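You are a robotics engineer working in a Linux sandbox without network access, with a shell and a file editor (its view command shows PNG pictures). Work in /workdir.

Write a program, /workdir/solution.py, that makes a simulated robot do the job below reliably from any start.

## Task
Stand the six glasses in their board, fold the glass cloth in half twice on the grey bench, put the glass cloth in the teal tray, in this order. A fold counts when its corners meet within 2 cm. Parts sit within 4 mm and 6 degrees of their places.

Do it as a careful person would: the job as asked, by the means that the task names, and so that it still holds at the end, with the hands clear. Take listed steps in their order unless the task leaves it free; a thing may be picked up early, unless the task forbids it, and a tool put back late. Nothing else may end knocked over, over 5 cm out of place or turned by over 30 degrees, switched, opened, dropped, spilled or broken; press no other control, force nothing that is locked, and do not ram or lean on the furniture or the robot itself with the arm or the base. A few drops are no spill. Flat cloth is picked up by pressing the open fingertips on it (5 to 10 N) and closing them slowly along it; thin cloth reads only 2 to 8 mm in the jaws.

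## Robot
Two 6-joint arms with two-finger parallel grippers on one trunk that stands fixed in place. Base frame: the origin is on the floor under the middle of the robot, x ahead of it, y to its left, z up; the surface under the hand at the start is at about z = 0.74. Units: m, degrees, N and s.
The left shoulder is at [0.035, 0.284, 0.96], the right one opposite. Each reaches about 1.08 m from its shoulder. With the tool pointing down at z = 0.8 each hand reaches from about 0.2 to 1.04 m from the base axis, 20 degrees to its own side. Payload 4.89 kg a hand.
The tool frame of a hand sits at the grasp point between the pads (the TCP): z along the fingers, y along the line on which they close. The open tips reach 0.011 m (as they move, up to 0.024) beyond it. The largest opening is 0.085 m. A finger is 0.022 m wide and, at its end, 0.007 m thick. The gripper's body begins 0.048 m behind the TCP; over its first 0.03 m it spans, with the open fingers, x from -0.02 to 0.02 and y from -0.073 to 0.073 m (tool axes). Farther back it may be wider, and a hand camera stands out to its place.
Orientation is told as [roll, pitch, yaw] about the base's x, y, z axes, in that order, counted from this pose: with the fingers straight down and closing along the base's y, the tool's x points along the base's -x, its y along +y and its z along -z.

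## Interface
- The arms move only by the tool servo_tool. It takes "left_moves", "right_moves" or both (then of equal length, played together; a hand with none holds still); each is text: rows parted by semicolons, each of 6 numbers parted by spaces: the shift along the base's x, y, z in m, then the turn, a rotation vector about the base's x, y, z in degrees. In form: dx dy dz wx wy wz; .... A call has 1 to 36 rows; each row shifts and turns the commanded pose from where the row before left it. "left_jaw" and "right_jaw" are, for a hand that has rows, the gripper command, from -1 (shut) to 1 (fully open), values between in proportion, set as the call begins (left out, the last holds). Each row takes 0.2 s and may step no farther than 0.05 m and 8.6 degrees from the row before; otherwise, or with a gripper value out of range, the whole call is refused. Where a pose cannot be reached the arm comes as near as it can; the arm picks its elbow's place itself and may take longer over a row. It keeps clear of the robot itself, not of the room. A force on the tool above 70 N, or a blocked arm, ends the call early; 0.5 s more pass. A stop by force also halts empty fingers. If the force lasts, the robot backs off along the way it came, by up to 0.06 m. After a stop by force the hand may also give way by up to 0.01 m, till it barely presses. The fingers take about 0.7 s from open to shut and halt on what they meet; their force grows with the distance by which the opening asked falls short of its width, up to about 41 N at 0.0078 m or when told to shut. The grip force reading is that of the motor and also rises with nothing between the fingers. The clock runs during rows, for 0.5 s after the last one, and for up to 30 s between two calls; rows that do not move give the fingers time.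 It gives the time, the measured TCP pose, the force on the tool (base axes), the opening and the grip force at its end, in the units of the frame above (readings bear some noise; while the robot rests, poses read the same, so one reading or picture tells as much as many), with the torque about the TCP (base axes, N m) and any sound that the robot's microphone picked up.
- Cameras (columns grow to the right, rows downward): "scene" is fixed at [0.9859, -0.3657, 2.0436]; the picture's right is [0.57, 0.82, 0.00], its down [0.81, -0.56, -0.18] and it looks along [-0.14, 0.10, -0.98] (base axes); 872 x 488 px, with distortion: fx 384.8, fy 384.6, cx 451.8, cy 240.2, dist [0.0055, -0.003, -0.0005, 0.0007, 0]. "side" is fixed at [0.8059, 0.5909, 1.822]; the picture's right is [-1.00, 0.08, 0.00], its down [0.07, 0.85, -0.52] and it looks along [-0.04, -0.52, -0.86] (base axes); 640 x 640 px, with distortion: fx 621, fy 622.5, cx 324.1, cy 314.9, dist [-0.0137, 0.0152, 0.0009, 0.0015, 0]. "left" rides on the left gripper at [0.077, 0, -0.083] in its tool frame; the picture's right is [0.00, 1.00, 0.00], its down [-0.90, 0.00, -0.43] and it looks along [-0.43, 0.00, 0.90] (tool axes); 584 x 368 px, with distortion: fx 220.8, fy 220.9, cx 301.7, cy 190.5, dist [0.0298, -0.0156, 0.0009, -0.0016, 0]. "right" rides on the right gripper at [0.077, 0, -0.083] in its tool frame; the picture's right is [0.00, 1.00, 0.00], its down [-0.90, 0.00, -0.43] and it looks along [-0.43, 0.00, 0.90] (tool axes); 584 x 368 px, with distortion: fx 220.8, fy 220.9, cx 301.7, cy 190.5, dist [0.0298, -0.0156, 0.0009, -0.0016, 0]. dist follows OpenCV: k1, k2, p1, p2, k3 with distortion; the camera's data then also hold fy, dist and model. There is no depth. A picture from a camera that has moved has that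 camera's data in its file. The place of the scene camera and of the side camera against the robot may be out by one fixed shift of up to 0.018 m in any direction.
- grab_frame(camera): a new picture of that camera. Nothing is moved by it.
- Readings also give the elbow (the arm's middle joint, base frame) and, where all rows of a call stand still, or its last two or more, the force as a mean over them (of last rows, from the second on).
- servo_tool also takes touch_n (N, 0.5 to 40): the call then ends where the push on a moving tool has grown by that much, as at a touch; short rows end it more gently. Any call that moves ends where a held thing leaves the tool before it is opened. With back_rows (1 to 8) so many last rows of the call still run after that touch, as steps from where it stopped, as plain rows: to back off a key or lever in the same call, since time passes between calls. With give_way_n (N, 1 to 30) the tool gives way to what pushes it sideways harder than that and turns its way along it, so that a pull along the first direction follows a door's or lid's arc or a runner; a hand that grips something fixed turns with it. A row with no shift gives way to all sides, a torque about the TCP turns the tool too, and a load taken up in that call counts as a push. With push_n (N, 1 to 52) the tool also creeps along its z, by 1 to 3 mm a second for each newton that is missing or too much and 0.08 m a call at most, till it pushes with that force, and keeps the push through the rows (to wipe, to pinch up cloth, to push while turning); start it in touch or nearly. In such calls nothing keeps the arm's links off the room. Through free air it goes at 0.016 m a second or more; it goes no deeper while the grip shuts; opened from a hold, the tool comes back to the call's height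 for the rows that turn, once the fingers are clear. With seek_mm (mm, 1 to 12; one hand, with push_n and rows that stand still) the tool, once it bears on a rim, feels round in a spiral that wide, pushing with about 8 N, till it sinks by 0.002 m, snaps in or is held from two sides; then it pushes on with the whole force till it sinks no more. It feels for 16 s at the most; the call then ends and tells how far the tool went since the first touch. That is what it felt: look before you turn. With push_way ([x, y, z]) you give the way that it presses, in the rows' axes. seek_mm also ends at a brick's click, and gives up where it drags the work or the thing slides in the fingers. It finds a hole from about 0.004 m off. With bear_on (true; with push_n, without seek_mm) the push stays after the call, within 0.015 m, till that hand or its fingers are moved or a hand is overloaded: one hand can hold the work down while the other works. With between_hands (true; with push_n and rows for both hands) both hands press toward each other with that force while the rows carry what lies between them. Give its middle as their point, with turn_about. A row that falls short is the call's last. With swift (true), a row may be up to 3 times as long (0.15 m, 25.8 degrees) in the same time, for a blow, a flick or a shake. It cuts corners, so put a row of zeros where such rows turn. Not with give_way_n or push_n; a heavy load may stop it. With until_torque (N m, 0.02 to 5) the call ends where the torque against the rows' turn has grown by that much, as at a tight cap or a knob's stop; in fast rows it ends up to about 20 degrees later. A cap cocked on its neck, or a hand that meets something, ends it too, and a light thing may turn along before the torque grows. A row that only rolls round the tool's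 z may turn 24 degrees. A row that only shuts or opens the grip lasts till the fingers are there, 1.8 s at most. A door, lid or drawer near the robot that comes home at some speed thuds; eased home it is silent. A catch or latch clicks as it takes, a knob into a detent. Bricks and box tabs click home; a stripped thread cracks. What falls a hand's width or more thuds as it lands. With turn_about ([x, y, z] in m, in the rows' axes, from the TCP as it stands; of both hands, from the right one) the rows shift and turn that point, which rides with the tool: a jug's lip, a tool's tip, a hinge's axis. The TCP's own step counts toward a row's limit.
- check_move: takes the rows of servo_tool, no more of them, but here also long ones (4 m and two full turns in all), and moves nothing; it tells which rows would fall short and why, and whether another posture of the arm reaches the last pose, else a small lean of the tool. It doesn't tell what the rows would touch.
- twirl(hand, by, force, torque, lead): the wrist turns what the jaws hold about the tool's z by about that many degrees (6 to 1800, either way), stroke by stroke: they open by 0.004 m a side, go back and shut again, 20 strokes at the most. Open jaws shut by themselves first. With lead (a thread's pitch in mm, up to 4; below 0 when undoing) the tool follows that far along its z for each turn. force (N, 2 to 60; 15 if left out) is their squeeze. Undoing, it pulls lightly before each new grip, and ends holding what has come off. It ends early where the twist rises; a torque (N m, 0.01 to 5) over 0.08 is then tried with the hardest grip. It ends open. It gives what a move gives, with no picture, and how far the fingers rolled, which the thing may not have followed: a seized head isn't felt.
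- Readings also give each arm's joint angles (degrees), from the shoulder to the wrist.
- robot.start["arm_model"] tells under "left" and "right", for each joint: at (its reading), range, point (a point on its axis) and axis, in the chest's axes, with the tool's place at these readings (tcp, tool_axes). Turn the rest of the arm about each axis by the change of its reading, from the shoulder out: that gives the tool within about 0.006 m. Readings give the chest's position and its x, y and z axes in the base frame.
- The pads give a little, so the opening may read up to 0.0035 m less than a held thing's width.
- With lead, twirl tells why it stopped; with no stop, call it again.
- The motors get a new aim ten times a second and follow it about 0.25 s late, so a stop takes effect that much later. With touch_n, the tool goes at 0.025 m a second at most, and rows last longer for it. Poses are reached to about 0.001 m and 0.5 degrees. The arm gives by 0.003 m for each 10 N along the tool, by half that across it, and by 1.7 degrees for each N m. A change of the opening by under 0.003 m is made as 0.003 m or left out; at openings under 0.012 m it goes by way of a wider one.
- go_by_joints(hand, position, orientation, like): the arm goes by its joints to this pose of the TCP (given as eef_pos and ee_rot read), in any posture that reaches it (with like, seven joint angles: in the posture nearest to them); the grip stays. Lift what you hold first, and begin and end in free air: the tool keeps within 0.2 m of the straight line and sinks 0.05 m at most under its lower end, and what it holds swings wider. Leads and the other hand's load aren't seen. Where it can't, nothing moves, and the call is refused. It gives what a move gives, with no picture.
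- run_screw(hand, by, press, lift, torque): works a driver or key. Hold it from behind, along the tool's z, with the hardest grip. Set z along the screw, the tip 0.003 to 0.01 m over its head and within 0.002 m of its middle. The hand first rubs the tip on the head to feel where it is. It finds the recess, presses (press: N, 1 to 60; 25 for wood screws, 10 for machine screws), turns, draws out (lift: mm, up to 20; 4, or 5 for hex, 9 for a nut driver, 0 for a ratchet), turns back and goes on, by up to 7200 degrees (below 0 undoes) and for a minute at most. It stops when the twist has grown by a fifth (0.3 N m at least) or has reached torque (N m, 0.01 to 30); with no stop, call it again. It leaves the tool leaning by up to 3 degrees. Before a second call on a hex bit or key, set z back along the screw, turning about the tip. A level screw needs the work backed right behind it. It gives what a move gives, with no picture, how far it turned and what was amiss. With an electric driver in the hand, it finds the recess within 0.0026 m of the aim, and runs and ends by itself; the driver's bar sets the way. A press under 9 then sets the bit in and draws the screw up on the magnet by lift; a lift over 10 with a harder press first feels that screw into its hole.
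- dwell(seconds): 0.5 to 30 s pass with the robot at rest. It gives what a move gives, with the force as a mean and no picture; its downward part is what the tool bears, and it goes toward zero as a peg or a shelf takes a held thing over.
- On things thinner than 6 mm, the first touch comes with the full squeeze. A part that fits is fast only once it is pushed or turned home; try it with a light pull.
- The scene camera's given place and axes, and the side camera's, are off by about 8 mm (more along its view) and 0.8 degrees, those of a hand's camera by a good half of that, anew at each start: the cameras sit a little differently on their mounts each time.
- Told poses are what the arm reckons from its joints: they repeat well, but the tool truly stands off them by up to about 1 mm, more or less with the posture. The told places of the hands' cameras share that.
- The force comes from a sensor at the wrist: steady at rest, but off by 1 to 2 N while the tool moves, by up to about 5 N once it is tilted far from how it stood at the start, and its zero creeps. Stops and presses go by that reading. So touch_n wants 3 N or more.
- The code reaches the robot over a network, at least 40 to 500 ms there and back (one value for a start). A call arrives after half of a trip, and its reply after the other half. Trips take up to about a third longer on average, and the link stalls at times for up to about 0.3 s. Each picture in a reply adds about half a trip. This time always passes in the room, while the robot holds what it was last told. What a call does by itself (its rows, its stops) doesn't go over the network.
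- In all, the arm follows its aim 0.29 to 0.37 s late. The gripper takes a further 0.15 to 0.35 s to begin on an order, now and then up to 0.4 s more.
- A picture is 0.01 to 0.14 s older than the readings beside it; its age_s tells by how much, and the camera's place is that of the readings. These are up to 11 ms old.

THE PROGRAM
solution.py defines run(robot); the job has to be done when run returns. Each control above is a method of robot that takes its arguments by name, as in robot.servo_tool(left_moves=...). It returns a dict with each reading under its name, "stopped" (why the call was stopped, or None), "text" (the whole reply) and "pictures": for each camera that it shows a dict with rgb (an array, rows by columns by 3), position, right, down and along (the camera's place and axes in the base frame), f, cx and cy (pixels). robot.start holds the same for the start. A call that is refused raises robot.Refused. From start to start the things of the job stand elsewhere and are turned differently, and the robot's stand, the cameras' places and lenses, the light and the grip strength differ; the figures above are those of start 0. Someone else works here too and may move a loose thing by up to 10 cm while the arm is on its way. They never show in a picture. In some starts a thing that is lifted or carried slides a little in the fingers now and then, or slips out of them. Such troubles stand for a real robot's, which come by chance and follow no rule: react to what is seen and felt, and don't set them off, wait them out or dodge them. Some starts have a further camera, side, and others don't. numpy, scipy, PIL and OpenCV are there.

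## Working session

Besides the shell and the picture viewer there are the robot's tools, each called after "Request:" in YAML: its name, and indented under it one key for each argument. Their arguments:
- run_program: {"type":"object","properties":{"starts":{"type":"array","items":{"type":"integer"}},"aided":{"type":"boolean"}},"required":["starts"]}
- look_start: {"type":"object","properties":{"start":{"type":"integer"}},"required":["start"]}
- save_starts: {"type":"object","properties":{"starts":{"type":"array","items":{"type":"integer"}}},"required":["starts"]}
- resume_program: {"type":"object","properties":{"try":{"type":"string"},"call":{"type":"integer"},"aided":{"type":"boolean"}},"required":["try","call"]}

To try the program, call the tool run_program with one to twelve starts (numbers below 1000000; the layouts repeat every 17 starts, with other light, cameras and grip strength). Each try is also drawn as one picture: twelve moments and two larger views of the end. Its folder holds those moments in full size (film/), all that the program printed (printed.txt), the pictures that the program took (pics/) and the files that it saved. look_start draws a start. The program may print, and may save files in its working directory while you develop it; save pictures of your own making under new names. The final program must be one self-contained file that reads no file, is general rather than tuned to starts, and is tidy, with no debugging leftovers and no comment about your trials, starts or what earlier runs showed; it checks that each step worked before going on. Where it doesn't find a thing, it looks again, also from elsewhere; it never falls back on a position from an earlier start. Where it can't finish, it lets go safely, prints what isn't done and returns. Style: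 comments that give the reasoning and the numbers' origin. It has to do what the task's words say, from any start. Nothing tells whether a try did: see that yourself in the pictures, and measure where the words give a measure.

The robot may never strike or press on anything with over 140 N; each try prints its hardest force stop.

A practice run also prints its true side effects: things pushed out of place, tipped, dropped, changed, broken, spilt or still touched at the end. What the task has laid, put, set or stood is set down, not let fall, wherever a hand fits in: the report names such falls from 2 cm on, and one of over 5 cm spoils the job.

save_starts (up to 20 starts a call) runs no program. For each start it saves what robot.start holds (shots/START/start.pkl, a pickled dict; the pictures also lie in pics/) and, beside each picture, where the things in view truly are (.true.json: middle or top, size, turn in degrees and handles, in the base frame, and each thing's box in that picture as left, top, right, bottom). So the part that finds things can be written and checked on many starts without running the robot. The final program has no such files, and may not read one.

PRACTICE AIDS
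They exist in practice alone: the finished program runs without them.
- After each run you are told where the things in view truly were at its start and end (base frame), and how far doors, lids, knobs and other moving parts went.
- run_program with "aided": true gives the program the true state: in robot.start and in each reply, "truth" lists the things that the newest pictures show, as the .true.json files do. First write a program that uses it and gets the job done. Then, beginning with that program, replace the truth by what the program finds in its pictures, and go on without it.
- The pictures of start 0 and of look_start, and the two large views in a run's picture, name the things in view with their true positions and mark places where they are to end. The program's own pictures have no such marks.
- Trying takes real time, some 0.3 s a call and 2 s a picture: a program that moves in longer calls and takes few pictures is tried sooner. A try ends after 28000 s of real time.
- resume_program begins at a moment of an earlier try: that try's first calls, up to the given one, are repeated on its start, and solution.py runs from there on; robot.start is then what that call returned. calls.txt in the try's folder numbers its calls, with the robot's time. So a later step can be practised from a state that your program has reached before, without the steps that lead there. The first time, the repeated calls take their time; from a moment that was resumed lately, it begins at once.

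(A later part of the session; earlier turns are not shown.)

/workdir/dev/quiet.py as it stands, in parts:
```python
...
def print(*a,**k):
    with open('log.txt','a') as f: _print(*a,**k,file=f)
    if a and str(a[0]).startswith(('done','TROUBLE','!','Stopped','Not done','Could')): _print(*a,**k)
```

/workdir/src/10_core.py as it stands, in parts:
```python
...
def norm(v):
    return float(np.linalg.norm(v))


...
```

Request:
run_program:
  starts: [153,154,155,156,158,160,161,162,165,166,168,169]
  aided: false

```text
start 153: the program ran to its end; ended at 1054 s after 512 calls; force stops 0; side effects: none; picture: runs/078_start153/film.png
truly, at the start (base frame, m): tasting board middle [0.894, 0.167, 0.75], turned -154.0 degrees; tasting glass middle [0.617, -0.039, 0.77], turned -131.0 degrees; tasting glass middle [0.7, 0.235, 0.77], turned 172.0 degrees; tasting glass middle [0.541, 0.29, 0.77], turned -137.0 degrees; tasting glass middle [0.581, 0.105, 0.77], turned -35.0 degrees; tasting glass middle [0.691, 0.316, 0.77], turned -8.0 degrees; tasting glass middle [0.746, -0.007, 0.77], turned -59.0 degrees; glass cloth middle [0.657, -0.157, 0.761], its own corners [[0.655, -0.058, 0.755], [0.741, -0.105, 0.742], [0.697, -0.145, 0.794], [0.507, -0.246, 0.744]], 26% lying open; grey bench top [0.83, -0.15, 0.74], turned -90.0 degrees; linen tray top [0.722, -0.43, 0.744], turned -93.0 degrees; teal tray middle [0.722, -0.43, 0.752], turned -93.0 degrees
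truly, at the end (base frame, m): tasting board middle [0.894, 0.167, 0.75], turned -154.0 degrees; tasting glass middle [0.851, 0.109, 0.776], turned -134.0 degrees; tasting glass middle [0.937, 0.223, 0.776], turned 170.0 degrees; tasting glass middle [0.822, 0.168, 0.776], turned -137.0 degrees; tasting glass middle [0.88, 0.196, 0.776], turned -35.0 degrees; tasting glass middle [0.908, 0.138, 0.776], turned -7.0 degrees; tasting glass middle [0.965, 0.166, 0.776], turned -56.0 degrees; glass cloth middle [0.721, -0.43, 0.75], its own corners [[0.617, -0.357, 0.751], [0.625, -0.358, 0.752], [0.621, -0.357, 0.745], [0.625, -0.356, 0.746]], 25% lying open; grey bench top [0.83, -0.15, 0.74], turned -90.0 degrees; linen tray top [0.722, -0.43, 0.744], turned -93.0 degrees; teal tray middle [0.722, -0.43, 0.752], turned -93.0 degrees
Cloth: fold on diagonal
Cloth: spread
Cloth: fold along
Cloth: fold across
Cloth: fold on diagonal
Cloth: fold on diagonal
Cloth: fold on diagonal
Cloth: fold along
Cloth: fold across
Cloth: slide out
Cloth: slide out
Cloth: lay in tray
The job is done.

start 154: the program ran to its end; ended at 1097 s after 521 calls; force stops 0; side effects: none; picture: runs/078_start154/film.png
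truly, at the start (base frame, m): tasting board middle [0.835, 0.023, 0.75], turned -95.0 degrees; tasting glass middle [0.5, 0.268, 0.77], turned -143.0 degrees; tasting glass middle [0.587, 0.037, 0.77], turned 98.0 degrees; tasting glass middle [0.764, 0.247, 0.77], turned 125.0 degrees; tasting glass middle [0.544, 0.368, 0.77], turned 25.0 degrees; tasting glass middle [0.661, 0.151, 0.77], turned 177.0 degrees; tasting glass middle [0.784, 0.344, 0.77], turned 136.0 degrees; glass cloth middle [0.636, -0.231, 0.761], its own corners [[0.627, -0.133, 0.755], [0.708, -0.169, 0.742], [0.681, -0.213, 0.808], [0.557, -0.341, 0.741]], 24% lying open; grey bench top [0.78, -0.15, 0.74], turned -90.0 degrees; linen tray top [0.743, -0.47, 0.744], turned -89.0 degrees; teal tray middle [0.743, -0.47, 0.752], turned -89.0 degrees
truly, at the end (base frame, m): tasting board middle [0.835, 0.023, 0.75], turned -95.0 degrees; tasting glass middle [0.803, 0.026, 0.776], turned -143.0 degrees; tasting glass middle [0.798, -0.037, 0.776], turned 96.0 degrees; tasting glass middle [0.867, 0.02, 0.776], turned 125.0 degrees; tasting glass middle [0.808, 0.089, 0.776], turned 25.0 degrees; tasting glass middle [0.862, -0.043, 0.776], turned 176.0 degrees; tasting glass middle [0.873, 0.084, 0.776], turned 136.0 degrees; glass cloth middle [0.741, -0.471, 0.748], its own corners [[0.64, -0.396, 0.75], [0.643, -0.394, 0.748], [0.642, -0.396, 0.745], [0.648, -0.393, 0.745]], 26% lying open; grey bench top [0.78, -0.15, 0.74], turned -90.0 degrees; linen tray top [0.743, -0.47, 0.744], turned -89.0 degrees
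Cloth: fold on diagonal
Trying anew: stopped in row 5 (right hand): the held thing left the tool; the commanded pose is now the measured one
Cloth: fold on diagonal
Cloth: fold along
Cloth: fold across
Cloth: fold on diagonal
Cloth: spread
Cloth: fold along
Cloth: fold across
Trying anew: the overhang was badly taken
Cloth: fold across
Cloth: slide out
Cloth: lay in tray
The job is done.

start 155: the program ran to its end; ended at 3524 s after 1695 calls; force stops 0; side effects: none; picture: runs/078_start155/film.png
truly, at the start (base frame, m): tasting board middle [0.833, 0.342, 0.75], turned 158.0 degrees; tasting glass middle [0.592, 0.563, 0.77], turned 136.0 degrees; tasting glass middle [0.509, 0.332, 0.77], turned -74.0 degrees; tasting glass middle [0.515, 0.234, 0.77], turned -79.0 degrees; tasting glass middle [0.587, 0.458, 0.77], turned -24.0 degrees; tasting glass middle [0.5, 0.462, 0.77], turned 110.0 degrees; tasting glass middle [0.715, 0.195, 0.77], turned 75.0 degrees; glass cloth middle [0.621, 0.023, 0.762], its own corners [[0.606, 0.121, 0.758], [0.689, 0.069, 0.742], [0.659, 0.037, 0.802], [0.529, -0.084, 0.741]], 24% lying open; grey bench top [0.78, 0.05, 0.74], turned -90.0 degrees; linen tray top [0.714, -0.316, 0.744], turned -113.0 degrees; teal tray middle [0.714, -0.316, 0.752], turned -113.0 degrees
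truly, at the end (base frame, m): tasting board middle [0.833, 0.342, 0.75], turned 158.0 degrees; tasting glass middle [0.846, 0.371, 0.776], turned 140.0 degrees; tasting glass middle [0.82, 0.313, 0.776], turned -74.0 degrees; tasting glass middle [0.762, 0.337, 0.776], turned -79.0 degrees; tasting glass middle [0.88, 0.288, 0.776], turned -23.0 degrees; tasting glass middle [0.787, 0.397, 0.776], turned 111.0 degrees; tasting glass middle [0.905, 0.348, 0.776], turned 75.0 degrees; glass cloth middle [0.627, 0.043, 0.742], its own corners [[0.707, -0.164, 0.756], [0.498, -0.172, 0.741], [0.486, 0.257, 0.741], [0.717, 0.257, 0.747]], 89% lying open; grey bench top [0.78, 0.05, 0.74], turned -90.0 degrees; linen tray top [0.815, -0.344, 0.744], turned -135.0 degrees
Cloth: fold on diagonal
Cloth: fold on diagonal
Cloth: fold along
Cloth: fold across
Cloth: slide out
Cloth: slide out
Cloth: lay in tray
Trying anew: stopped in row 20 (right hand): the arm was blocked; the commanded pose is now the measured one
Cloth: fold on diagonal
Cloth: spread
Cloth: fold along
Cloth: fold across
Cloth: slide out
Cloth: lay in tray
Trying anew: stopped in row 16 (right hand): the arm was blocked (forearm on something outside); the commanded pose is now the measured one
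Cloth: fold on diagonal
Cloth: spread
Cloth: fold along
Cloth: fold across
Cloth: slide out
Cloth: lay in tray
Trying anew: stopped in row 17 (right hand): the arm was blocked; the commanded pose is now the measured one
Cloth: fold on diagonal
Cloth: spread
Cloth: fold along
Cloth: fold across
Cloth: slide out
Cloth: lay in tray
Trying anew: stopped in row 17 (right hand): the arm was blocked (forearm on something outside); the commanded pose is now the measured one
Cloth: fold on diagonal
Cloth: fold on diagonal
Cloth: spread
Cloth: fold on diagonal
Cloth: spread
Cloth: fold along
Cloth: fold across
Cloth: slide out
Cloth: lay in tray
Trying anew: stopped in row 18 (right hand): the arm was blocked (forearm on something outside); the commanded pose is now the measured one
Cloth: fold on diagonal
Trying anew: the cloth is not where it was expected
Cloth: fold on diagonal
Trying anew: the cloth is not where it was expected
Cloth: fold on diagonal
Cloth: fold along
Cloth: fold across
Cloth: slide out
Cloth: lay in tray
Trying anew: stopped in row 16 (right hand): the arm was blocked; the commanded pose is now the measured one
Cloth: fold on diagonal
Trying anew: the cloth is not where it was expected
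Cloth: fold on diagonal
Trying anew: the cloth is not where it was expected
Cloth: fold on diagonal
Cloth: spread
Stopped: the cloth could not be folded
Not done: fold the cloth twice and lay it in the tray; see that the glasses still stand in the board

start 156: the program ran to its end; ended at 1523 s after 698 calls; force stops 0; side effects: none; picture: runs/078_start156/film.png
truly, at the start (base frame, m): tasting board middle [0.916, 0.388, 0.75], turned 165.0 degrees; tasting glass middle [0.629, 0.261, 0.77], turned -47.0 degrees; tasting glass middle [0.908, 0.243, 0.77], turned 74.0 degrees; tasting glass middle [0.833, 0.11, 0.77], turned -156.0 degrees; tasting glass middle [0.706, 0.118, 0.77], turned -37.0 degrees; tasting glass middle [0.708, 0.327, 0.77], turned 107.0 degrees; tasting glass middle [0.69, 0.443, 0.77], turned 165.0 degrees; glass cloth middle [0.832, -0.084, 0.76], its own corners [[0.799, 0.018, 0.756], [0.896, -0.015, 0.742], [0.862, -0.078, 0.783], [0.759, -0.196, 0.742]], 27% lying open; grey bench top [0.88, -0.05, 0.74], turned -90.0 degrees; linen tray top [0.853, -0.368, 0.744], turned -69.0 degrees
truly, at the end (base frame, m): tasting board middle [0.917, 0.388, 0.75], turned 165.0 degrees; tasting glass middle [0.863, 0.436, 0.776], turned -52.0 degrees; tasting glass middle [0.987, 0.403, 0.776], turned 74.0 degrees; tasting glass middle [0.909, 0.356, 0.776], turned -157.0 degrees; tasting glass middle [0.848, 0.373, 0.776], turned -37.0 degrees; tasting glass middle [0.972, 0.34, 0.776], turned 105.0 degrees; tasting glass middle [0.925, 0.419, 0.776], turned 165.0 degrees; glass cloth middle [0.853, -0.38, 0.75], its own corners [[0.734, -0.335, 0.748], [0.739, -0.335, 0.745], [0.737, -0.348, 0.755],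 [0.757, -0.351, 0.749]], 26% lying open; grey bench top [0.88, -0.05, 0.74], turned -90.0 degrees; linen tray top [0.853, -0.368, 0.744], turned -69.0 degrees
Cloth: fold on diagonal
Cloth: fold on diagonal
Cloth: spread
Trying anew: stopped in row 5 (left hand): the held thing left the tool; the commanded pose is now the measured one
Cloth: fold on diagonal
Cloth: fold on diagonal
Cloth: spread
Cloth: fold along
Cloth: fold across
Trying anew: the overhang was badly taken
Cloth: fold on diagonal
Cloth: spread
Cloth: fold along
Cloth: fold across
Cloth: slide out
Cloth: slide out
Cloth: lay in tray
The job is done.

start 158: the program ran to its end; ended at 598 s after 314 calls; force stops 0; side effects: none; picture: runs/078_start158/film.png
truly, at the start (base frame, m): tasting board middle [0.835, 0.333, 0.75], turned -116.0 degrees; tasting glass middle [0.576, 0.398, 0.77], turned -102.0 degrees; tasting glass middle [0.811, 0.049, 0.77], turned 12.0 degrees; tasting glass middle [0.544, 0.224, 0.77], turned 3.0 degrees; tasting glass middle [0.559, 0.308, 0.77], turned -167.0 degrees; tasting glass middle [0.663, 0.265, 0.77], turned 31.0 degrees; tasting glass middle [0.637, 0.119, 0.77], turned 179.0 degrees; glass cloth middle [0.748, -0.068, 0.761], its own corners [[0.79, 0.032, 0.752], [0.822, -0.057, 0.742], [0.776, -0.072, 0.796], [0.632, -0.12, 0.741]], 24% lying open; grey bench top [0.83, -0.1, 0.74], turned -90.0 degrees; linen tray top [0.813, -0.443, 0.744], turned -93.0 degrees; teal tray middle [0.813, -0.443, 0.752], turned -93.0 degrees
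truly, at the end (base frame, m): tasting board middle [0.835, 0.333, 0.75], turned -116.0 degrees; tasting glass middle [0.835, 0.404, 0.776], turned -102.0 degrees; tasting glass middle [0.864, 0.319, 0.776], turned 12.0 degrees; tasting glass middle [0.778, 0.29, 0.776], turned 3.0 degrees; tasting glass middle [0.807, 0.347, 0.776], turned -167.0 degrees; tasting glass middle [0.892, 0.376, 0.776], turned 30.0 degrees; tasting glass middle [0.836, 0.262, 0.776], turned 178.0 degrees; glass cloth middle [0.82, -0.439, 0.751], its own corners [[0.717, -0.369, 0.745], [0.715, -0.372, 0.746], [0.716, -0.374, 0.748], [0.719, -0.376, 0.75]], 24% lying open; grey bench top [0.83, -0.1, 0.74], turned -90.0 degrees; linen tray top [0.813, -0.443, 0.744], turned -93.0 degrees
Cloth: fold on diagonal
Cloth: fold on diagonal
Cloth: fold along
Cloth: fold across
Cloth: slide out
Cloth: lay in tray
The job is done.

start 160: the program ran to its end; ended at 656 s after 317 calls; force stops 0; side effects: none; picture: runs/078_start160/film.png
truly, at the start (base frame, m): tasting board middle [0.876, 0.242, 0.75], turned 19.0 degrees; tasting glass middle [0.677, 0.318, 0.77], turned -43.0 degrees; tasting glass middle [0.755, 0.432, 0.77], turned -142.0 degrees; tasting glass middle [0.616, 0.231, 0.77], turned 120.0 degrees; tasting glass middle [0.513, 0.418, 0.77], turned -33.0 degrees; tasting glass middle [0.603, 0.341, 0.77], turned -2.0 degrees; tasting glass middle [0.559, 0.116, 0.77], turned 153.0 degrees; glass cloth middle [0.673, -0.078, 0.76], its own corners [[0.639, 0.025, 0.749], [0.738, -0.01, 0.742], [0.674, -0.071, 0.792], [0.599, -0.199, 0.741]], 25% lying open; grey bench top [0.78, 0.0, 0.74], turned -90.0 degrees; linen tray top [0.757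, -0.401, 0.744], turned -101.0 degrees; teal tray middle [0.757, -0.401, 0.752], turned -101.0 degrees
truly, at the end (base frame, m): tasting board middle [0.876, 0.242, 0.75], turned 19.0 degrees; tasting glass middle [0.928, 0.292, 0.776], turned -43.0 degrees; tasting glass middle [0.947, 0.232, 0.776], turned -142.0 degrees; tasting glass middle [0.886, 0.212, 0.776], turned 120.0 degrees; tasting glass middle [0.807, 0.251, 0.776], turned -29.0 degrees; tasting glass middle [0.866, 0.271, 0.776], turned 0.0 degrees; tasting glass middle [0.827, 0.191, 0.776], turned 153.0 degrees; glass cloth middle [0.757, -0.401, 0.751], its own corners [[0.658, -0.314, 0.745], [0.658, -0.316, 0.75], [0.672, -0.317, 0.748], [0.675, -0.318, 0.756]], 24% lying open; grey bench top [0.78, 0.0, 0.74], turned -90.0 degrees; linen tray top [0.757, -0.401, 0.744], turned -101.0 degrees
Cloth: fold on diagonal
Cloth: spread
Cloth: fold along
Cloth: fold across
Cloth: slide out
Cloth: lay in tray
The job is done.

start 161: the program ran to its end; ended at 723 s after 318 calls; force stops 0; side effects: none; picture: runs/078_start161/film.png
truly, at the start (base frame, m): tasting board middle [1.088, 0.204, 0.75], turned 81.0 degrees; tasting glass middle [0.725, 0.057, 0.77], turned 22.0 degrees; tasting glass middle [0.771, 0.211, 0.77], turned -41.0 degrees; tasting glass middle [0.94, 0.311, 0.77], turned -54.0 degrees; tasting glass middle [0.709, 0.341, 0.77], turned 93.0 degrees; tasting glass middle [0.847, 0.316, 0.77], turned -154.0 degrees; tasting glass middle [0.667, 0.15, 0.77], turned 0.0 degrees; glass cloth middle [0.778, -0.061, 0.76], its own corners [[0.795, 0.048, 0.744], [0.844, -0.031, 0.741], [0.831, -0.075, 0.784], [0.607, -0.096, 0.741]], 26%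 lying open; grey bench top [0.93, -0.05, 0.74], turned -90.0 degrees; linen tray top [0.819, -0.345, 0.744], turned -91.0 degrees; teal tray middle [0.819, -0.345, 0.752], turned -91.0 degrees
truly, at the end (base frame, m): tasting board middle [1.051, 0.21, 0.75], turned 81.0 degrees; tasting glass middle [1.011, 0.152, 0.776], turned 21.0 degrees; tasting glass middle [1.093, 0.268, 0.776], turned -37.0 degrees; tasting glass middle [1.074, 0.142, 0.776], turned -59.0 degrees; tasting glass middle [1.02, 0.215, 0.776], turned 96.0 degrees; tasting glass middle [1.084, 0.207, 0.776], turned -158.0 degrees; tasting glass middle [1.03, 0.277, 0.776], turned 0.0 degrees; glass cloth middle [0.82, -0.35, 0.749], its own corners [[0.722, -0.269, 0.75], [0.725, -0.266, 0.749], [0.732, -0.268, 0.747], [0.739, -0.27, 0.745]], 26% lying open; grey bench top [0.93, -0.05, 0.74], turned -90.0 degrees; linen tray top [0.819, -0.345, 0.744], turned -91.0 degrees
Cloth: fold on diagonal
Cloth: fold along
Cloth: fold across
Trying anew: the overhang was badly taken
Cloth: fold across
Cloth: slide out
Cloth: lay in tray
The job is done.

start 162: the program ran to its end; ended at 646 s after 304 calls; force stops 0; side effects: none; picture: runs/078_start162/film.png
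truly, at the start (base frame, m): tasting board middle [0.954, 0.17, 0.75], turned -10.0 degrees; tasting glass middle [0.629, -0.028, 0.77], turned -60.0 degrees; tasting glass middle [0.565, 0.27, 0.77], turned -62.0 degrees; tasting glass middle [0.796, 0.238, 0.77], turned -148.0 degrees; tasting glass middle [0.644, 0.319, 0.77], turned 99.0 degrees; tasting glass middle [0.625, 0.056, 0.77], turned -147.0 degrees; tasting glass middle [0.765, 0.095, 0.77], turned 74.0 degrees; glass cloth middle [0.71, -0.12, 0.759], its own corners [[0.714, -0.016, 0.759], [0.785, -0.084, 0.742], [0.727, -0.116, 0.787], [0.61, -0.21, 0.741]], 26% lying open; grey bench top [0.83, -0.15, 0.74], turned -90.0 degrees; linen tray top [0.798, -0.503, 0.744], turned -67.0 degrees
truly, at the end (base frame, m): tasting board middle [0.954, 0.17, 0.75], turned -10.0 degrees; tasting glass middle [0.886, 0.148, 0.776], turned -60.0 degrees; tasting glass middle [0.897, 0.212, 0.776], turned -62.0 degrees; tasting glass middle [1.012, 0.127, 0.776], turned -147.0 degrees; tasting glass middle [0.96, 0.201, 0.776], turned 99.0 degrees; tasting glass middle [0.949, 0.138, 0.776], turned -147.0 degrees; tasting glass middle [1.023, 0.19, 0.776], turned 74.0 degrees; glass cloth middle [0.8, -0.509, 0.748], its own corners [[0.671, -0.479, 0.746], [0.675, -0.476, 0.745], [0.683, -0.48, 0.749], [0.688, -0.475, 0.748]], 27% lying open; grey bench top [0.83, -0.15, 0.74], turned -90.0 degrees; linen tray top [0.798, -0.503, 0.744], turned -67.0 degrees
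Cloth: fold on diagonal
Cloth: spread
Cloth: fold along
Cloth: fold across
Cloth: slide out
Cloth: lay in tray
The job is done.

start 165: the program ran to its end; ended at 1638 s after 841 calls; force stops 0; side effects: none; picture: runs/078_start165/film.png
truly, at the start (base frame, m): tasting board middle [0.809, 0.263, 0.75], turned -27.0 degrees; tasting glass middle [0.522, 0.305, 0.77], turned 127.0 degrees; tasting glass middle [0.651, 0.163, 0.77], turned -5.0 degrees; tasting glass middle [0.59, -0.035, 0.77], turned -42.0 degrees; tasting glass middle [0.559, 0.206, 0.77], turned 0.0 degrees; tasting glass middle [0.699, -0.005, 0.77], turned 46.0 degrees; tasting glass middle [0.606, 0.283, 0.77], turned -37.0 degrees; glass cloth middle [0.647, -0.143, 0.761], its own corners [[0.637, -0.041, 0.75], [0.723, -0.073, 0.742], [0.672, -0.156, 0.782], [0.527, -0.256, 0.744]], 27% lying open; grey bench top [0.78, -0.15, 0.74], turned -90.0 degrees; linen tray top [0.743, -0.516, 0.744], turned -69.0 degrees; teal tray middle [0.743, -0.516, 0.752], turned -69.0 degrees
truly, at the end (base frame, m): tasting board middle [0.809, 0.263, 0.75], turned -27.0 degrees; tasting glass middle [0.766, 0.32, 0.776], turned 127.0 degrees; tasting glass middle [0.88, 0.262, 0.776], turned -5.0 degrees; tasting glass middle [0.738, 0.262, 0.776], turned -42.0 degrees; tasting glass middle [0.823, 0.291, 0.776], turned 0.0 degrees; tasting glass middle [0.794, 0.234, 0.776], turned 46.0 degrees; tasting glass middle [0.852, 0.206, 0.776], turned -39.0 degrees; glass cloth middle [0.742, -0.515, 0.753], its own corners [[0.621, -0.504, 0.751], [0.619, -0.501, 0.749], [0.628, -0.497, 0.748], [0.632, -0.493, 0.745]], 24% lying open; grey bench top [0.78, -0.15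, 0.74], turned -90.0 degrees; linen tray top [0.743, -0.516, 0.744], turned -69.0 degrees
Cloth: fold on diagonal
Cloth: fold along
Cloth: fold across
Trying anew: the overhang was badly taken
Cloth: fold across
Cloth: fold on diagonal
Cloth: fold along
Cloth: fold across
Trying anew: the overhang was badly taken
Cloth: fold across
Trying anew: the overhang was badly taken
Cloth: fold across
Cloth: slide out
Cloth: lay in tray
Trying anew: the overhang was badly taken
Cloth: lay in tray
Cloth: fold on diagonal
Cloth: fold along
Cloth: fold across
Cloth: slide out
Cloth: slide out
Cloth: lay in tray
Trying anew: the overhang was badly taken
Cloth: lay in tray
Trying anew: the overhang was badly taken
Cloth: lay in tray
Trying anew: the overhang was badly taken
Cloth: fold on diagonal
Cloth: spread
Cloth: fold along
Cloth: fold across
Cloth: slide out
Cloth: lay in tray
The job is done.

start 166: the program ran to its end; ended at 1017 s after 502 calls; force stops 0; side effects: none; picture: runs/078_start166/film.png
truly, at the start (base frame, m): tasting board middle [0.737, 0.31, 0.75], turned -180.0 degrees; tasting glass middle [0.53, 0.127, 0.77], turned 22.0 degrees; tasting glass middle [0.524, 0.303, 0.77], turned 49.0 degrees; tasting glass middle [0.538, 0.222, 0.77], turned -60.0 degrees; tasting glass middle [0.586, 0.404, 0.77], turned -4.0 degrees; tasting glass middle [0.487, 0.446, 0.77], turned 46.0 degrees; tasting glass middle [0.633, 0.189, 0.77], turned 57.0 degrees; glass cloth middle [0.656, 0.014, 0.76], its own corners [[0.661, 0.115, 0.752], [0.726, 0.056, 0.742], [0.669, 0.001, 0.787], [0.541, -0.053, 0.743]], 26% lying open; grey bench top [0.78, 0.0, 0.74], turned -90.0 degrees; linen tray top [0.773, -0.403, 0.744], turned -102.0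 degrees
truly, at the end (base frame, m): tasting board middle [0.737, 0.31, 0.75], turned -180.0 degrees; tasting glass middle [0.674, 0.278, 0.776], turned 22.0 degrees; tasting glass middle [0.738, 0.342, 0.776], turned 49.0 degrees; tasting glass middle [0.738, 0.279, 0.776], turned -60.0 degrees; tasting glass middle [0.801, 0.344, 0.776], turned -4.0 degrees; tasting glass middle [0.674, 0.342, 0.776], turned 46.0 degrees; tasting glass middle [0.802, 0.28, 0.776], turned 57.0 degrees; glass cloth middle [0.773, -0.404, 0.748], its own corners [[0.674, -0.324, 0.754], [0.682, -0.323, 0.755], [0.685, -0.316, 0.745], [0.682, -0.32, 0.753]], 26% lying open; grey bench top [0.78, 0.0, 0.74], turned -90.0 degrees; linen tray top [0.773, -0.403, 0.744], turned -102.0 degrees
Cloth: fold on diagonal
Cloth: fold along
Cloth: fold across
Trying anew: the overhang was badly taken
Cloth: fold across
Cloth: fold on diagonal
Cloth: fold along
Cloth: fold across
Cloth: fold on diagonal
Cloth: fold along
Cloth: fold across
Cloth: slide out
Cloth: lay in tray
The job is done.

start 168: the program ran to its end; ended at 1074 s after 460 calls; force stops 0; side effects: none; picture: runs/078_start168/film.png
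truly, at the start (base frame, m): tasting board middle [1.043, 0.325, 0.75], turned -11.0 degrees; tasting glass middle [0.814, 0.331, 0.77], turned -97.0 degrees; tasting glass middle [0.658, 0.196, 0.77], turned 71.0 degrees; tasting glass middle [0.811, 0.542, 0.77], turned -35.0 degrees; tasting glass middle [0.723, 0.519, 0.77], turned 46.0 degrees; tasting glass middle [0.86, 0.452, 0.77], turned -24.0 degrees; tasting glass middle [0.705, 0.29, 0.77], turned -51.0 degrees; glass cloth middle [0.78, -0.032, 0.76], its own corners [[0.812, 0.062, 0.747], [0.846, -0.014, 0.741], [0.829, -0.044, 0.756], [0.61, -0.091, 0.741]], 27% lying open; grey bench top [0.93, 0.05, 0.74], turned -90.0 degrees; linen tray top [0.838, -0.274, 0.744], turned -97.0 degrees; teal tray middle [0.838, -0.274, 0.752], turned -97.0 degrees
truly, at the end (base frame, m): tasting board middle [1.043, 0.325, 0.75], turned -11.0 degrees; tasting glass middle [1.1, 0.281, 0.776], turned -97.0 degrees; tasting glass middle [0.975, 0.306, 0.776], turned 71.0 degrees; tasting glass middle [1.049, 0.356, 0.776], turned -36.0 degrees; tasting glass middle [0.987, 0.368, 0.776], turned 46.0 degrees; tasting glass middle [1.113, 0.344, 0.776], turned -24.0 degrees; tasting glass middle [1.037, 0.293, 0.776], turned -51.0 degrees; glass cloth middle [0.84, -0.268, 0.751], its own corners [[0.738, -0.192, 0.745], [0.736, -0.194, 0.748], [0.74, -0.194, 0.751], [0.751, -0.196, 0.751]], 24% lying open; grey bench top [0.93, 0.05, 0.74], turned -90.0 degrees; linen tray top [0.838, -0.274, 0.744], turned -97.0 degrees
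Cloth: fold on diagonal
Cloth: fold on diagonal
Cloth: fold along
Cloth: fold across
Cloth: fold on diagonal
Cloth: fold along
Cloth: fold across
Cloth: slide out
Cloth: lay in tray
The job is done.

start 169: the program ran to its end; ended at 567 s after 283 calls; force stops 0; side effects: none; picture: runs/078_start169/film.png
truly, at the start (base frame, m): tasting board middle [0.9, 0.047, 0.75], turned 78.0 degrees; tasting glass middle [0.579, 0.269, 0.77], turned 174.0 degrees; tasting glass middle [0.637, 0.183, 0.77], turned 113.0 degrees; tasting glass middle [0.689, 0.097, 0.77], turned -173.0 degrees; tasting glass middle [0.887, 0.327, 0.77], turned 121.0 degrees; tasting glass middle [0.767, 0.125, 0.77], turned 70.0 degrees; tasting glass middle [0.651, -0.058, 0.77], turned 99.0 degrees; glass cloth middle [0.686, -0.209, 0.762], its own corners [[0.662, -0.109, 0.753], [0.755, -0.137, 0.742], [0.72, -0.196, 0.793], [0.596, -0.318, 0.741]], 25% lying open; grey bench top [0.88, -0.15, 0.74], turned -90.0 degrees; linen tray top [0.724, -0.484, 0.744], turned -90.0 degrees; teal tray middle [0.724, -0.484, 0.752], turned -90.0 degrees
truly, at the end (base frame, m): tasting board middle [0.9, 0.048, 0.75], turned 78.0 degrees; tasting glass middle [0.883, 0.117, 0.776], turned 174.0 degrees; tasting glass middle [0.869, 0.054, 0.776], turned 113.0 degrees; tasting glass middle [0.932, 0.04, 0.776], turned -173.0 degrees; tasting glass middle [0.946, 0.103, 0.776], turned 120.0 degrees; tasting glass middle [0.916, -0.021, 0.776], turned 71.0 degrees; tasting glass middle [0.856, -0.008, 0.776], turned 99.0 degrees; glass cloth middle [0.731, -0.484, 0.748], its own corners [[0.628, -0.413, 0.751], [0.63, -0.406, 0.75], [0.63, -0.407, 0.746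], [0.638, -0.408, 0.745]], 26% lying open; grey bench top [0.88, -0.15, 0.74], turned -90.0 degrees; linen tray top [0.724, -0.484, 0.744], turned -90.0 degrees; teal tray middle [0.724, -0.484, 0.752], turned -90.0 degrees
Cloth: fold on diagonal
Cloth: fold along
Cloth: fold across
Cloth: slide out
Cloth: lay in tray
The job is done.
```

```bash
cd /workdir; d=runs/078_start155; ls $d; grep -n "blocked" $d/calls.txt | cut -c1-260 | head -8; n=$(grep -n "blocked" $d/calls.txt | head -1 | cut -d: -f1); sed -n "$((n-5)),$((n+2))p" $d/calls.txt | cut -c1-330; cat dev/mock3.py; cat > dev/meas.py <<'P'
import numpy as np
C={153:[[0.617,-0.357,0.751],[0.625,-0.358,0.752],[0.621,-0.357,0.745],[0.625,-0.356,0.746]],154:[[0.64,-0.396,0.75],[0.643,-0.394,0.748],[0.642,-0.396,0.745],[0.648,-0.393,0.745]],156:[[0.734,-0.335,0.748],[0.739,-0.335,0.745],[0.737,-0.348,0.755],[0.757,-0.351,0.749]],158:[[0.717,-0.369,0.745],[0.715,-0.372,0.746],[0.716,-0.374,0.748],[0.719,-0.376,0.75]],160:[[0.658,-0.314,0.745],[0.658,-0.316,0.75],[0.672,-0.317,0.748],[0.675,-0.318,0.756]],161:[[0.722,-0.269,0.75],[0.725,-0.266,0.749],[0.732,-0.268,0.747],[0.739,-0.27,0.745]],162:[[0.671,-0.479,0.746],[0.675,-0.476,0.745],[0.683,-0.48,0.749],[0.688,-0.475,0.748]],165:[[0.621,-0.504,0.751],[0.619,-0.501,0.749],[0.628,-0.497,0.748],[0.632,-0.493,0.745]],166:[[0.674,-0.324,0.754],[0.682,-0.323,0.755],[0.685,-0.316,0.745],[0.682,-0.32,0.753]],168:[[0.738,-0.192,0.745],[0.736,-0.194,0.748],[0.74,-0.194,0.751],[0.751,-0.196,0.751]],169:[[0.628,-0.413,0.751],[0.63,-0.406,0.75],[0.63,-0.407,0.746],[0.638,-0.408,0.745]]}
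for s,c in C.items():
    c=np.array(c); d=c[:,None]-c; print(s,'3D %.1f 2D %.1f'%(1000*np.linalg.norm(d,axis=2).max(),1000*np.linalg.norm(d[...,:2],axis=2).max()))
P
python3 dev/meas.py
```

```text
calls.txt
film
film.png
pics
printed.txt
solution.py
"""dev: the second fold and the tray on the kinematic stand-in"""
import sys,re,runpy,os
os.chdir('/tmp'); src=open('/workdir/dev/mock.py').read().replace("runpy.run_path('/workdir/solution.py')['run'](Mock())","")
exec(src); G={}; exec(compile(open('/workdir/solution.py').read(),'solution.py','exec'),G); globals().update({k:v for k,v in G.items() if k[0]!='_'})
G['print']=lambda *a,**k:None; print=__builtins__.print
sys.path.insert(0,'/workdir/dev'); import lay
Bench.cloth_map=lambda self,views,grid,z:(grid.fill(shape[0])*1.0,np.ones(grid.shape,bool))
Bench.find_rectangle=lambda s,*a:s.tray; G["BOUND"]=1e9
Cloth.bear_down=lambda *a:None; Arms.width=lambda self,h:max(0.004,self.reading[h+'_grip_width']); Cloth.dev=Cloth.dev_before=Cloth.dev_after=Cloth.dev_close=lambda *a,**k:None
Bench.cloth_map=lambda self,views,grid,z,overhang=True:(grid.fill(shape[0])*1.0*(overhang|self.top(0.008,grid)),np.ones(grid.shape,bool))
Sheet.top_corner=lambda s,end,side,guess=None:shape[0][np.argmax(shape[0]@(end+side))].copy(); Sheet.is_smooth=lambda *a:True; G["red_line"]=lambda *a:np.zeros(2)
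for s in range(17):
    r=Spy(Mock()); A=Arms(r); E=Eyes(A); B=Bench(A,E); L=lay.layout(s); B.board,B.tray,B.edge,B.left=L.board,L.tray,L.edge,L.left
    C=Cloth(A,E,B); m=np.array([B.edge+0.18,max(0.0,rectangle(B.tray,TRAY)[:,1].max()+0.24)]); shape=[rectangle((*m,90),(LONG,SHORT))]
    ends=[]; lane=C.lane; C.lane=lambda *a,**k:(ends.append(lane(*a,**k)),ends[-1])[1]
    def step():
        sh=C.find(); f=C.next_step(sh); print(f and f.__name__,end=' '); f and f(sh)
    try:
        C.fold_along(C.find()); e,f=ends[-1]; b=bearing(f)+90; m=(e['left']+e['right'])/2+(0.02-SHORT/4)*f
        shape[0]=rectangle((*m,b),(LONG,SHORT/2+0.004)); print(s,'edge %.2f'%B.edge,m.round(3),end=' ')
        step(); m=m-LONG/4*heading(b)
        shape[0]=rectangle((*m,b),(LONG/2,SHORT/2+0.004)); step(); print(A.aim['left'][3:].round(),end=' ')
        shape[0]=rectangle((B.edge-0.018+SHORT/4,m[1],b),(LONG/2,SHORT/2+0.004)); lg=C.let_go; C.let_go=lambda f:(print(A.aim["right"].round(2),end=" "),lg(f)); step()
        shape[0]=rectangle(B.tray,(LONG/2,SHORT/2+0.004)); step(); print()
    except Mishap as e: print('MISHAP',e)
153 3D 9.5 2D 8.1
154 3D 9.9 2D 8.5
156 3D 28.0 2D 28.0
158 3D 8.8 2D 7.3
160 3D 20.6 2D 17.5
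161 3D 17.7 2D 17.0
162 3D 17.6 2D 17.5
165 3D 16.7 2D 15.6
166 3D 16.3 2D 13.6
168 3D 15.4 2D 15.1
169 3D 12.7 2D 11.2sed: invalid option -- '5'
Usage: sed [OPTION]... {script-only-if-no-other-script} [input-file]...

  -n, --quiet, --silent
                 suppress automatic printing of pattern space
      --debug
                 annotate program execution
  -e script, --expression=script
                 add the script to the commands to be executed
  -f script-file, --file=script-file
                 add the contents of script-file to the commands to be executed
  --follow-symlinks
                 follow symlinks when processing in place
  -i[SUFFIX], --in-place[=SUFFIX]
                 edit files in place (makes backup if SUFFIX supplied)
  -l N, --line-length=N
                 specify the desired line-wrap length for the 'l' command
  --posix
                 disable all GNU extensions.
  -E, -r, --regexp-extended
                 use extended regular expressions in the script
                 (for portability use POSIX -E).
  -s, --separate
                 consider files as separate rather than as a single,
                 continuous long stream.
      --sandbox
                 operate in sandbox mode (disable e/r/w commands).
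  -u, --unbuffered
                 load minimal amounts of data from the input files and flush
                 the output buffers more often
  -z, --null-data
                 separate lines by NUL characters
      --help     display this help and exit
      --version  output version information and exit

If no -e, --expression, -f, or --file option is given, then the first
non-option argument is taken as the sed script to interpret.  All
remaining arguments are names of input files; if no input files are
specified, then the standard input is read.

GNU sed home page: <https://www.gnu.org/software/sed/>.
General help using GNU software: <https://www.gnu.org/gethelp/>.
```

View /workdir/runs/078_start155/film.png

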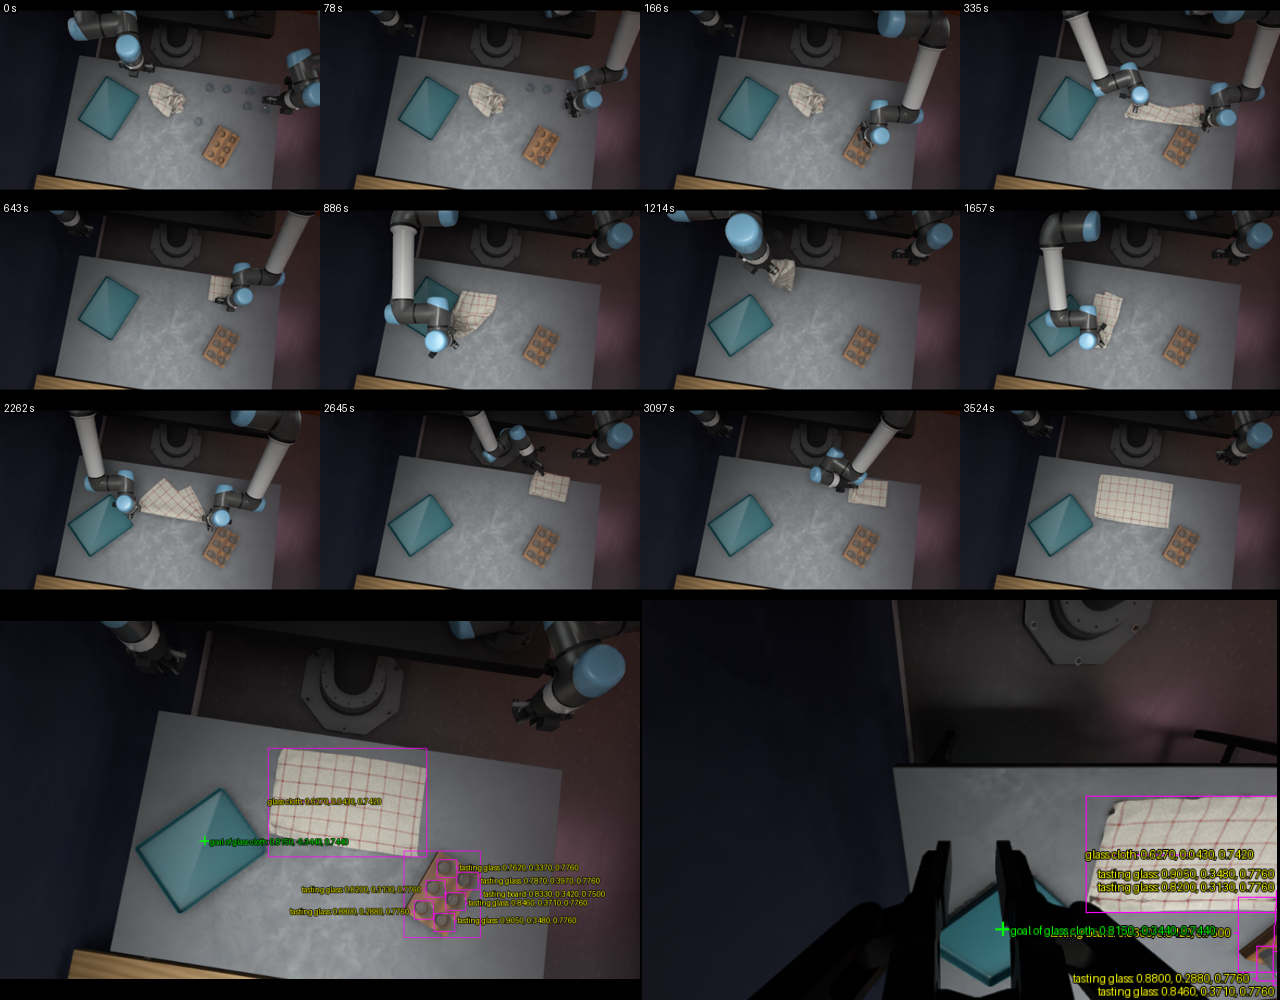

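```bash
cd /workdir; d=runs/078_start155; head -3 $d/calls.txt | cut -c1-200; grep -n -i "block\|stop" $d/calls.txt | cut -c1-200 | head -5; ls $d/pics | wc -l; awk '{print}' $d/calls.txt | sed -n '318,372p' | cut -c1-110; ls $d/pics | sed -n '1,3p'; cat dev/lay.py | head -30; cat dev/mock.py
```

```text
1 2.1 s servo_tool
2 2.2 s grab_frame
3 2.3 s grab_frame
670
318 633.2 s servo_tool
319 633.2 s grab_frame
320 635.1 s servo_tool
321 635.2 s grab_frame
322 636.6 s servo_tool
323 637.9 s servo_tool
324 638.8 s servo_tool
325 640.9 s servo_tool
326 641.0 s grab_frame
327 643.1 s servo_tool
328 644.2 s servo_tool
329 646.1 s servo_tool
330 646.2 s grab_frame
331 648.2 s servo_tool
332 648.3 s grab_frame
333 649.7 s servo_tool
334 651.0 s servo_tool
335 651.9 s servo_tool
336 653.8 s servo_tool
337 653.9 s grab_frame
338 655.5 s servo_tool
339 655.5 s grab_frame
340 656.7 s servo_tool
341 656.8 s grab_frame
342 658.9 s servo_tool
343 660.0 s servo_tool
344 661.7 s servo_tool
345 661.8 s grab_frame
346 664.0 s servo_tool
347 667.0 s servo_tool
348 667.1 s grab_frame
349 668.3 s servo_tool
350 672.8 s servo_tool
351 672.9 s grab_frame
352 675.3 s servo_tool
353 677.4 s servo_tool
354 679.4 s servo_tool
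355 680.7 s servo_tool
356 682.4 s servo_tool
357 683.6 s servo_tool
358 688.1 s servo_tool
359 695.2 s servo_tool
360 699.7 s servo_tool
361 701.8 s servo_tool
362 702.9 s servo_tool
363 709.0 s servo_tool
364 713.5 s servo_tool
365 715.8 s servo_tool
366 718.1 s servo_tool
367 721.8 s servo_tool
368 721.9 s grab_frame
369 722.0 s grab_frame
370 724.5 s servo_tool
371 724.6 s grab_frame
372 724.8 s grab_frame
000_left.json
000_left.png
000_right.json
import sys; sys.path.insert(0,'/workdir/dev')
from lib import *
import json,glob
def layout(s):
    T={}
    for f in glob.glob('/workdir/shots/%d/pics/*.true.json'%s):
        d=json.load(open(f))
        for t in (d if isinstance(d,list) else d['things']): T[t['name']]=t
    B=Bench(None,None); b=T['tasting board']; t=T['linen tray']; g=T['grey bench']['top']
    B.board=np.array([*b['centre'][:2],b['yaw']]); B.tray=np.array([*t['top'][:2],t['yaw']+90]); B.edge=g[0]-0.349; B.left=g[1]+0.599
    return B
if __name__=='__main__':
  ims=[]
  for s in range(17):
    B=layout(s); C=Cloth(None,None,B)
    print(s,'edge %.2f'%B.edge,'W',np.round(C.lane(0.261,0.28),3),'flat',np.round(C.lane(0.216,0.3),3),'tail',np.round(C.lane(0.1,0.33),3))
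    R=C.room()>0; im=np.dstack([R*200]*3).astype(np.uint8)[35:240,10:400]; im=np.ascontiguousarray(im[::-1,::-1]); cv2.putText(im,str(s),(5,20),0,0.6,(0,255,255),2); ims.append(im)
  ims+=[ims[0]*0]*3
  cv2.imwrite('/workdir/pics/m.png',np.vstack([np.hstack(ims[i:i+4]) for i in range(0,20,4)]))
"""dev: kinematic stand-in, to catch plain errors. usage: python3 dev/mock.py [start]"""
import sys,pickle,json,runpy,numpy as np
from scipy.spatial.transform import Rotation as R
sys.path.insert(0,'/workdir/dev')
s=int(sys.argv[1]) if len(sys.argv)>1 else 0
class Mock:
    class Refused(Exception): pass
    def __init__(m):
        m.start=pickle.load(open(f'/workdir/shots/{s}/start.pkl','rb')); T=[]
        for c in ('scene',): T+=json.load(open(f'/workdir/shots/{s}/pics/000_{c}.true.json'))['things']
        m.start['truth']=T; m.o=dict(m.start); m.o["text"]=""; m.o['stopped']=None; m.n=0
    def servo_tool(m,**k):
        o=dict(m.o); n=0
        for h in('left','right'):
            if h+'_moves' in k:
                rows=np.array([[float(v) for v in r.split()] for r in k[h+'_moves'].split(';')]); assert len(rows)<=36; n=len(rows)
                assert np.linalg.norm(rows[:,:3],axis=1).max()<=0.0501*(3 if k.get('swift') else 1) and np.linalg.norm(rows[:,3:],axis=1).max()<=8.6*(3 if k.get('swift') else 1),rows
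                r=R.from_euler('xyz',o[h+'_ee_rot'],degrees=True)
                for w in rows[:,3:]: r=R.from_rotvec(w,degrees=True)*r
                o[h+'_eef_pos']=list(np.array(o[h+'_eef_pos'])+rows[:,:3].sum(0)); o[h+'_ee_rot']=list(r.as_euler('xyz',degrees=True))
                if h+'_jaw' in k: o[h+'_grip_width']=max(0.002,(k[h+'_jaw']+1)/2*0.085)
        o['t']+=0.2*n+0.6; m.o=o; m.n+=1; assert m.n<3000; return o
    def dwell(m,seconds): m.o['t']+=seconds; return m.o
    def grab_frame(m,camera): return dict(pictures={camera:m.start['pictures'][camera]},truth=m.start['truth'],stopped=None,text='')
runpy.run_path('/workdir/solution.py')['run'](Mock())
```

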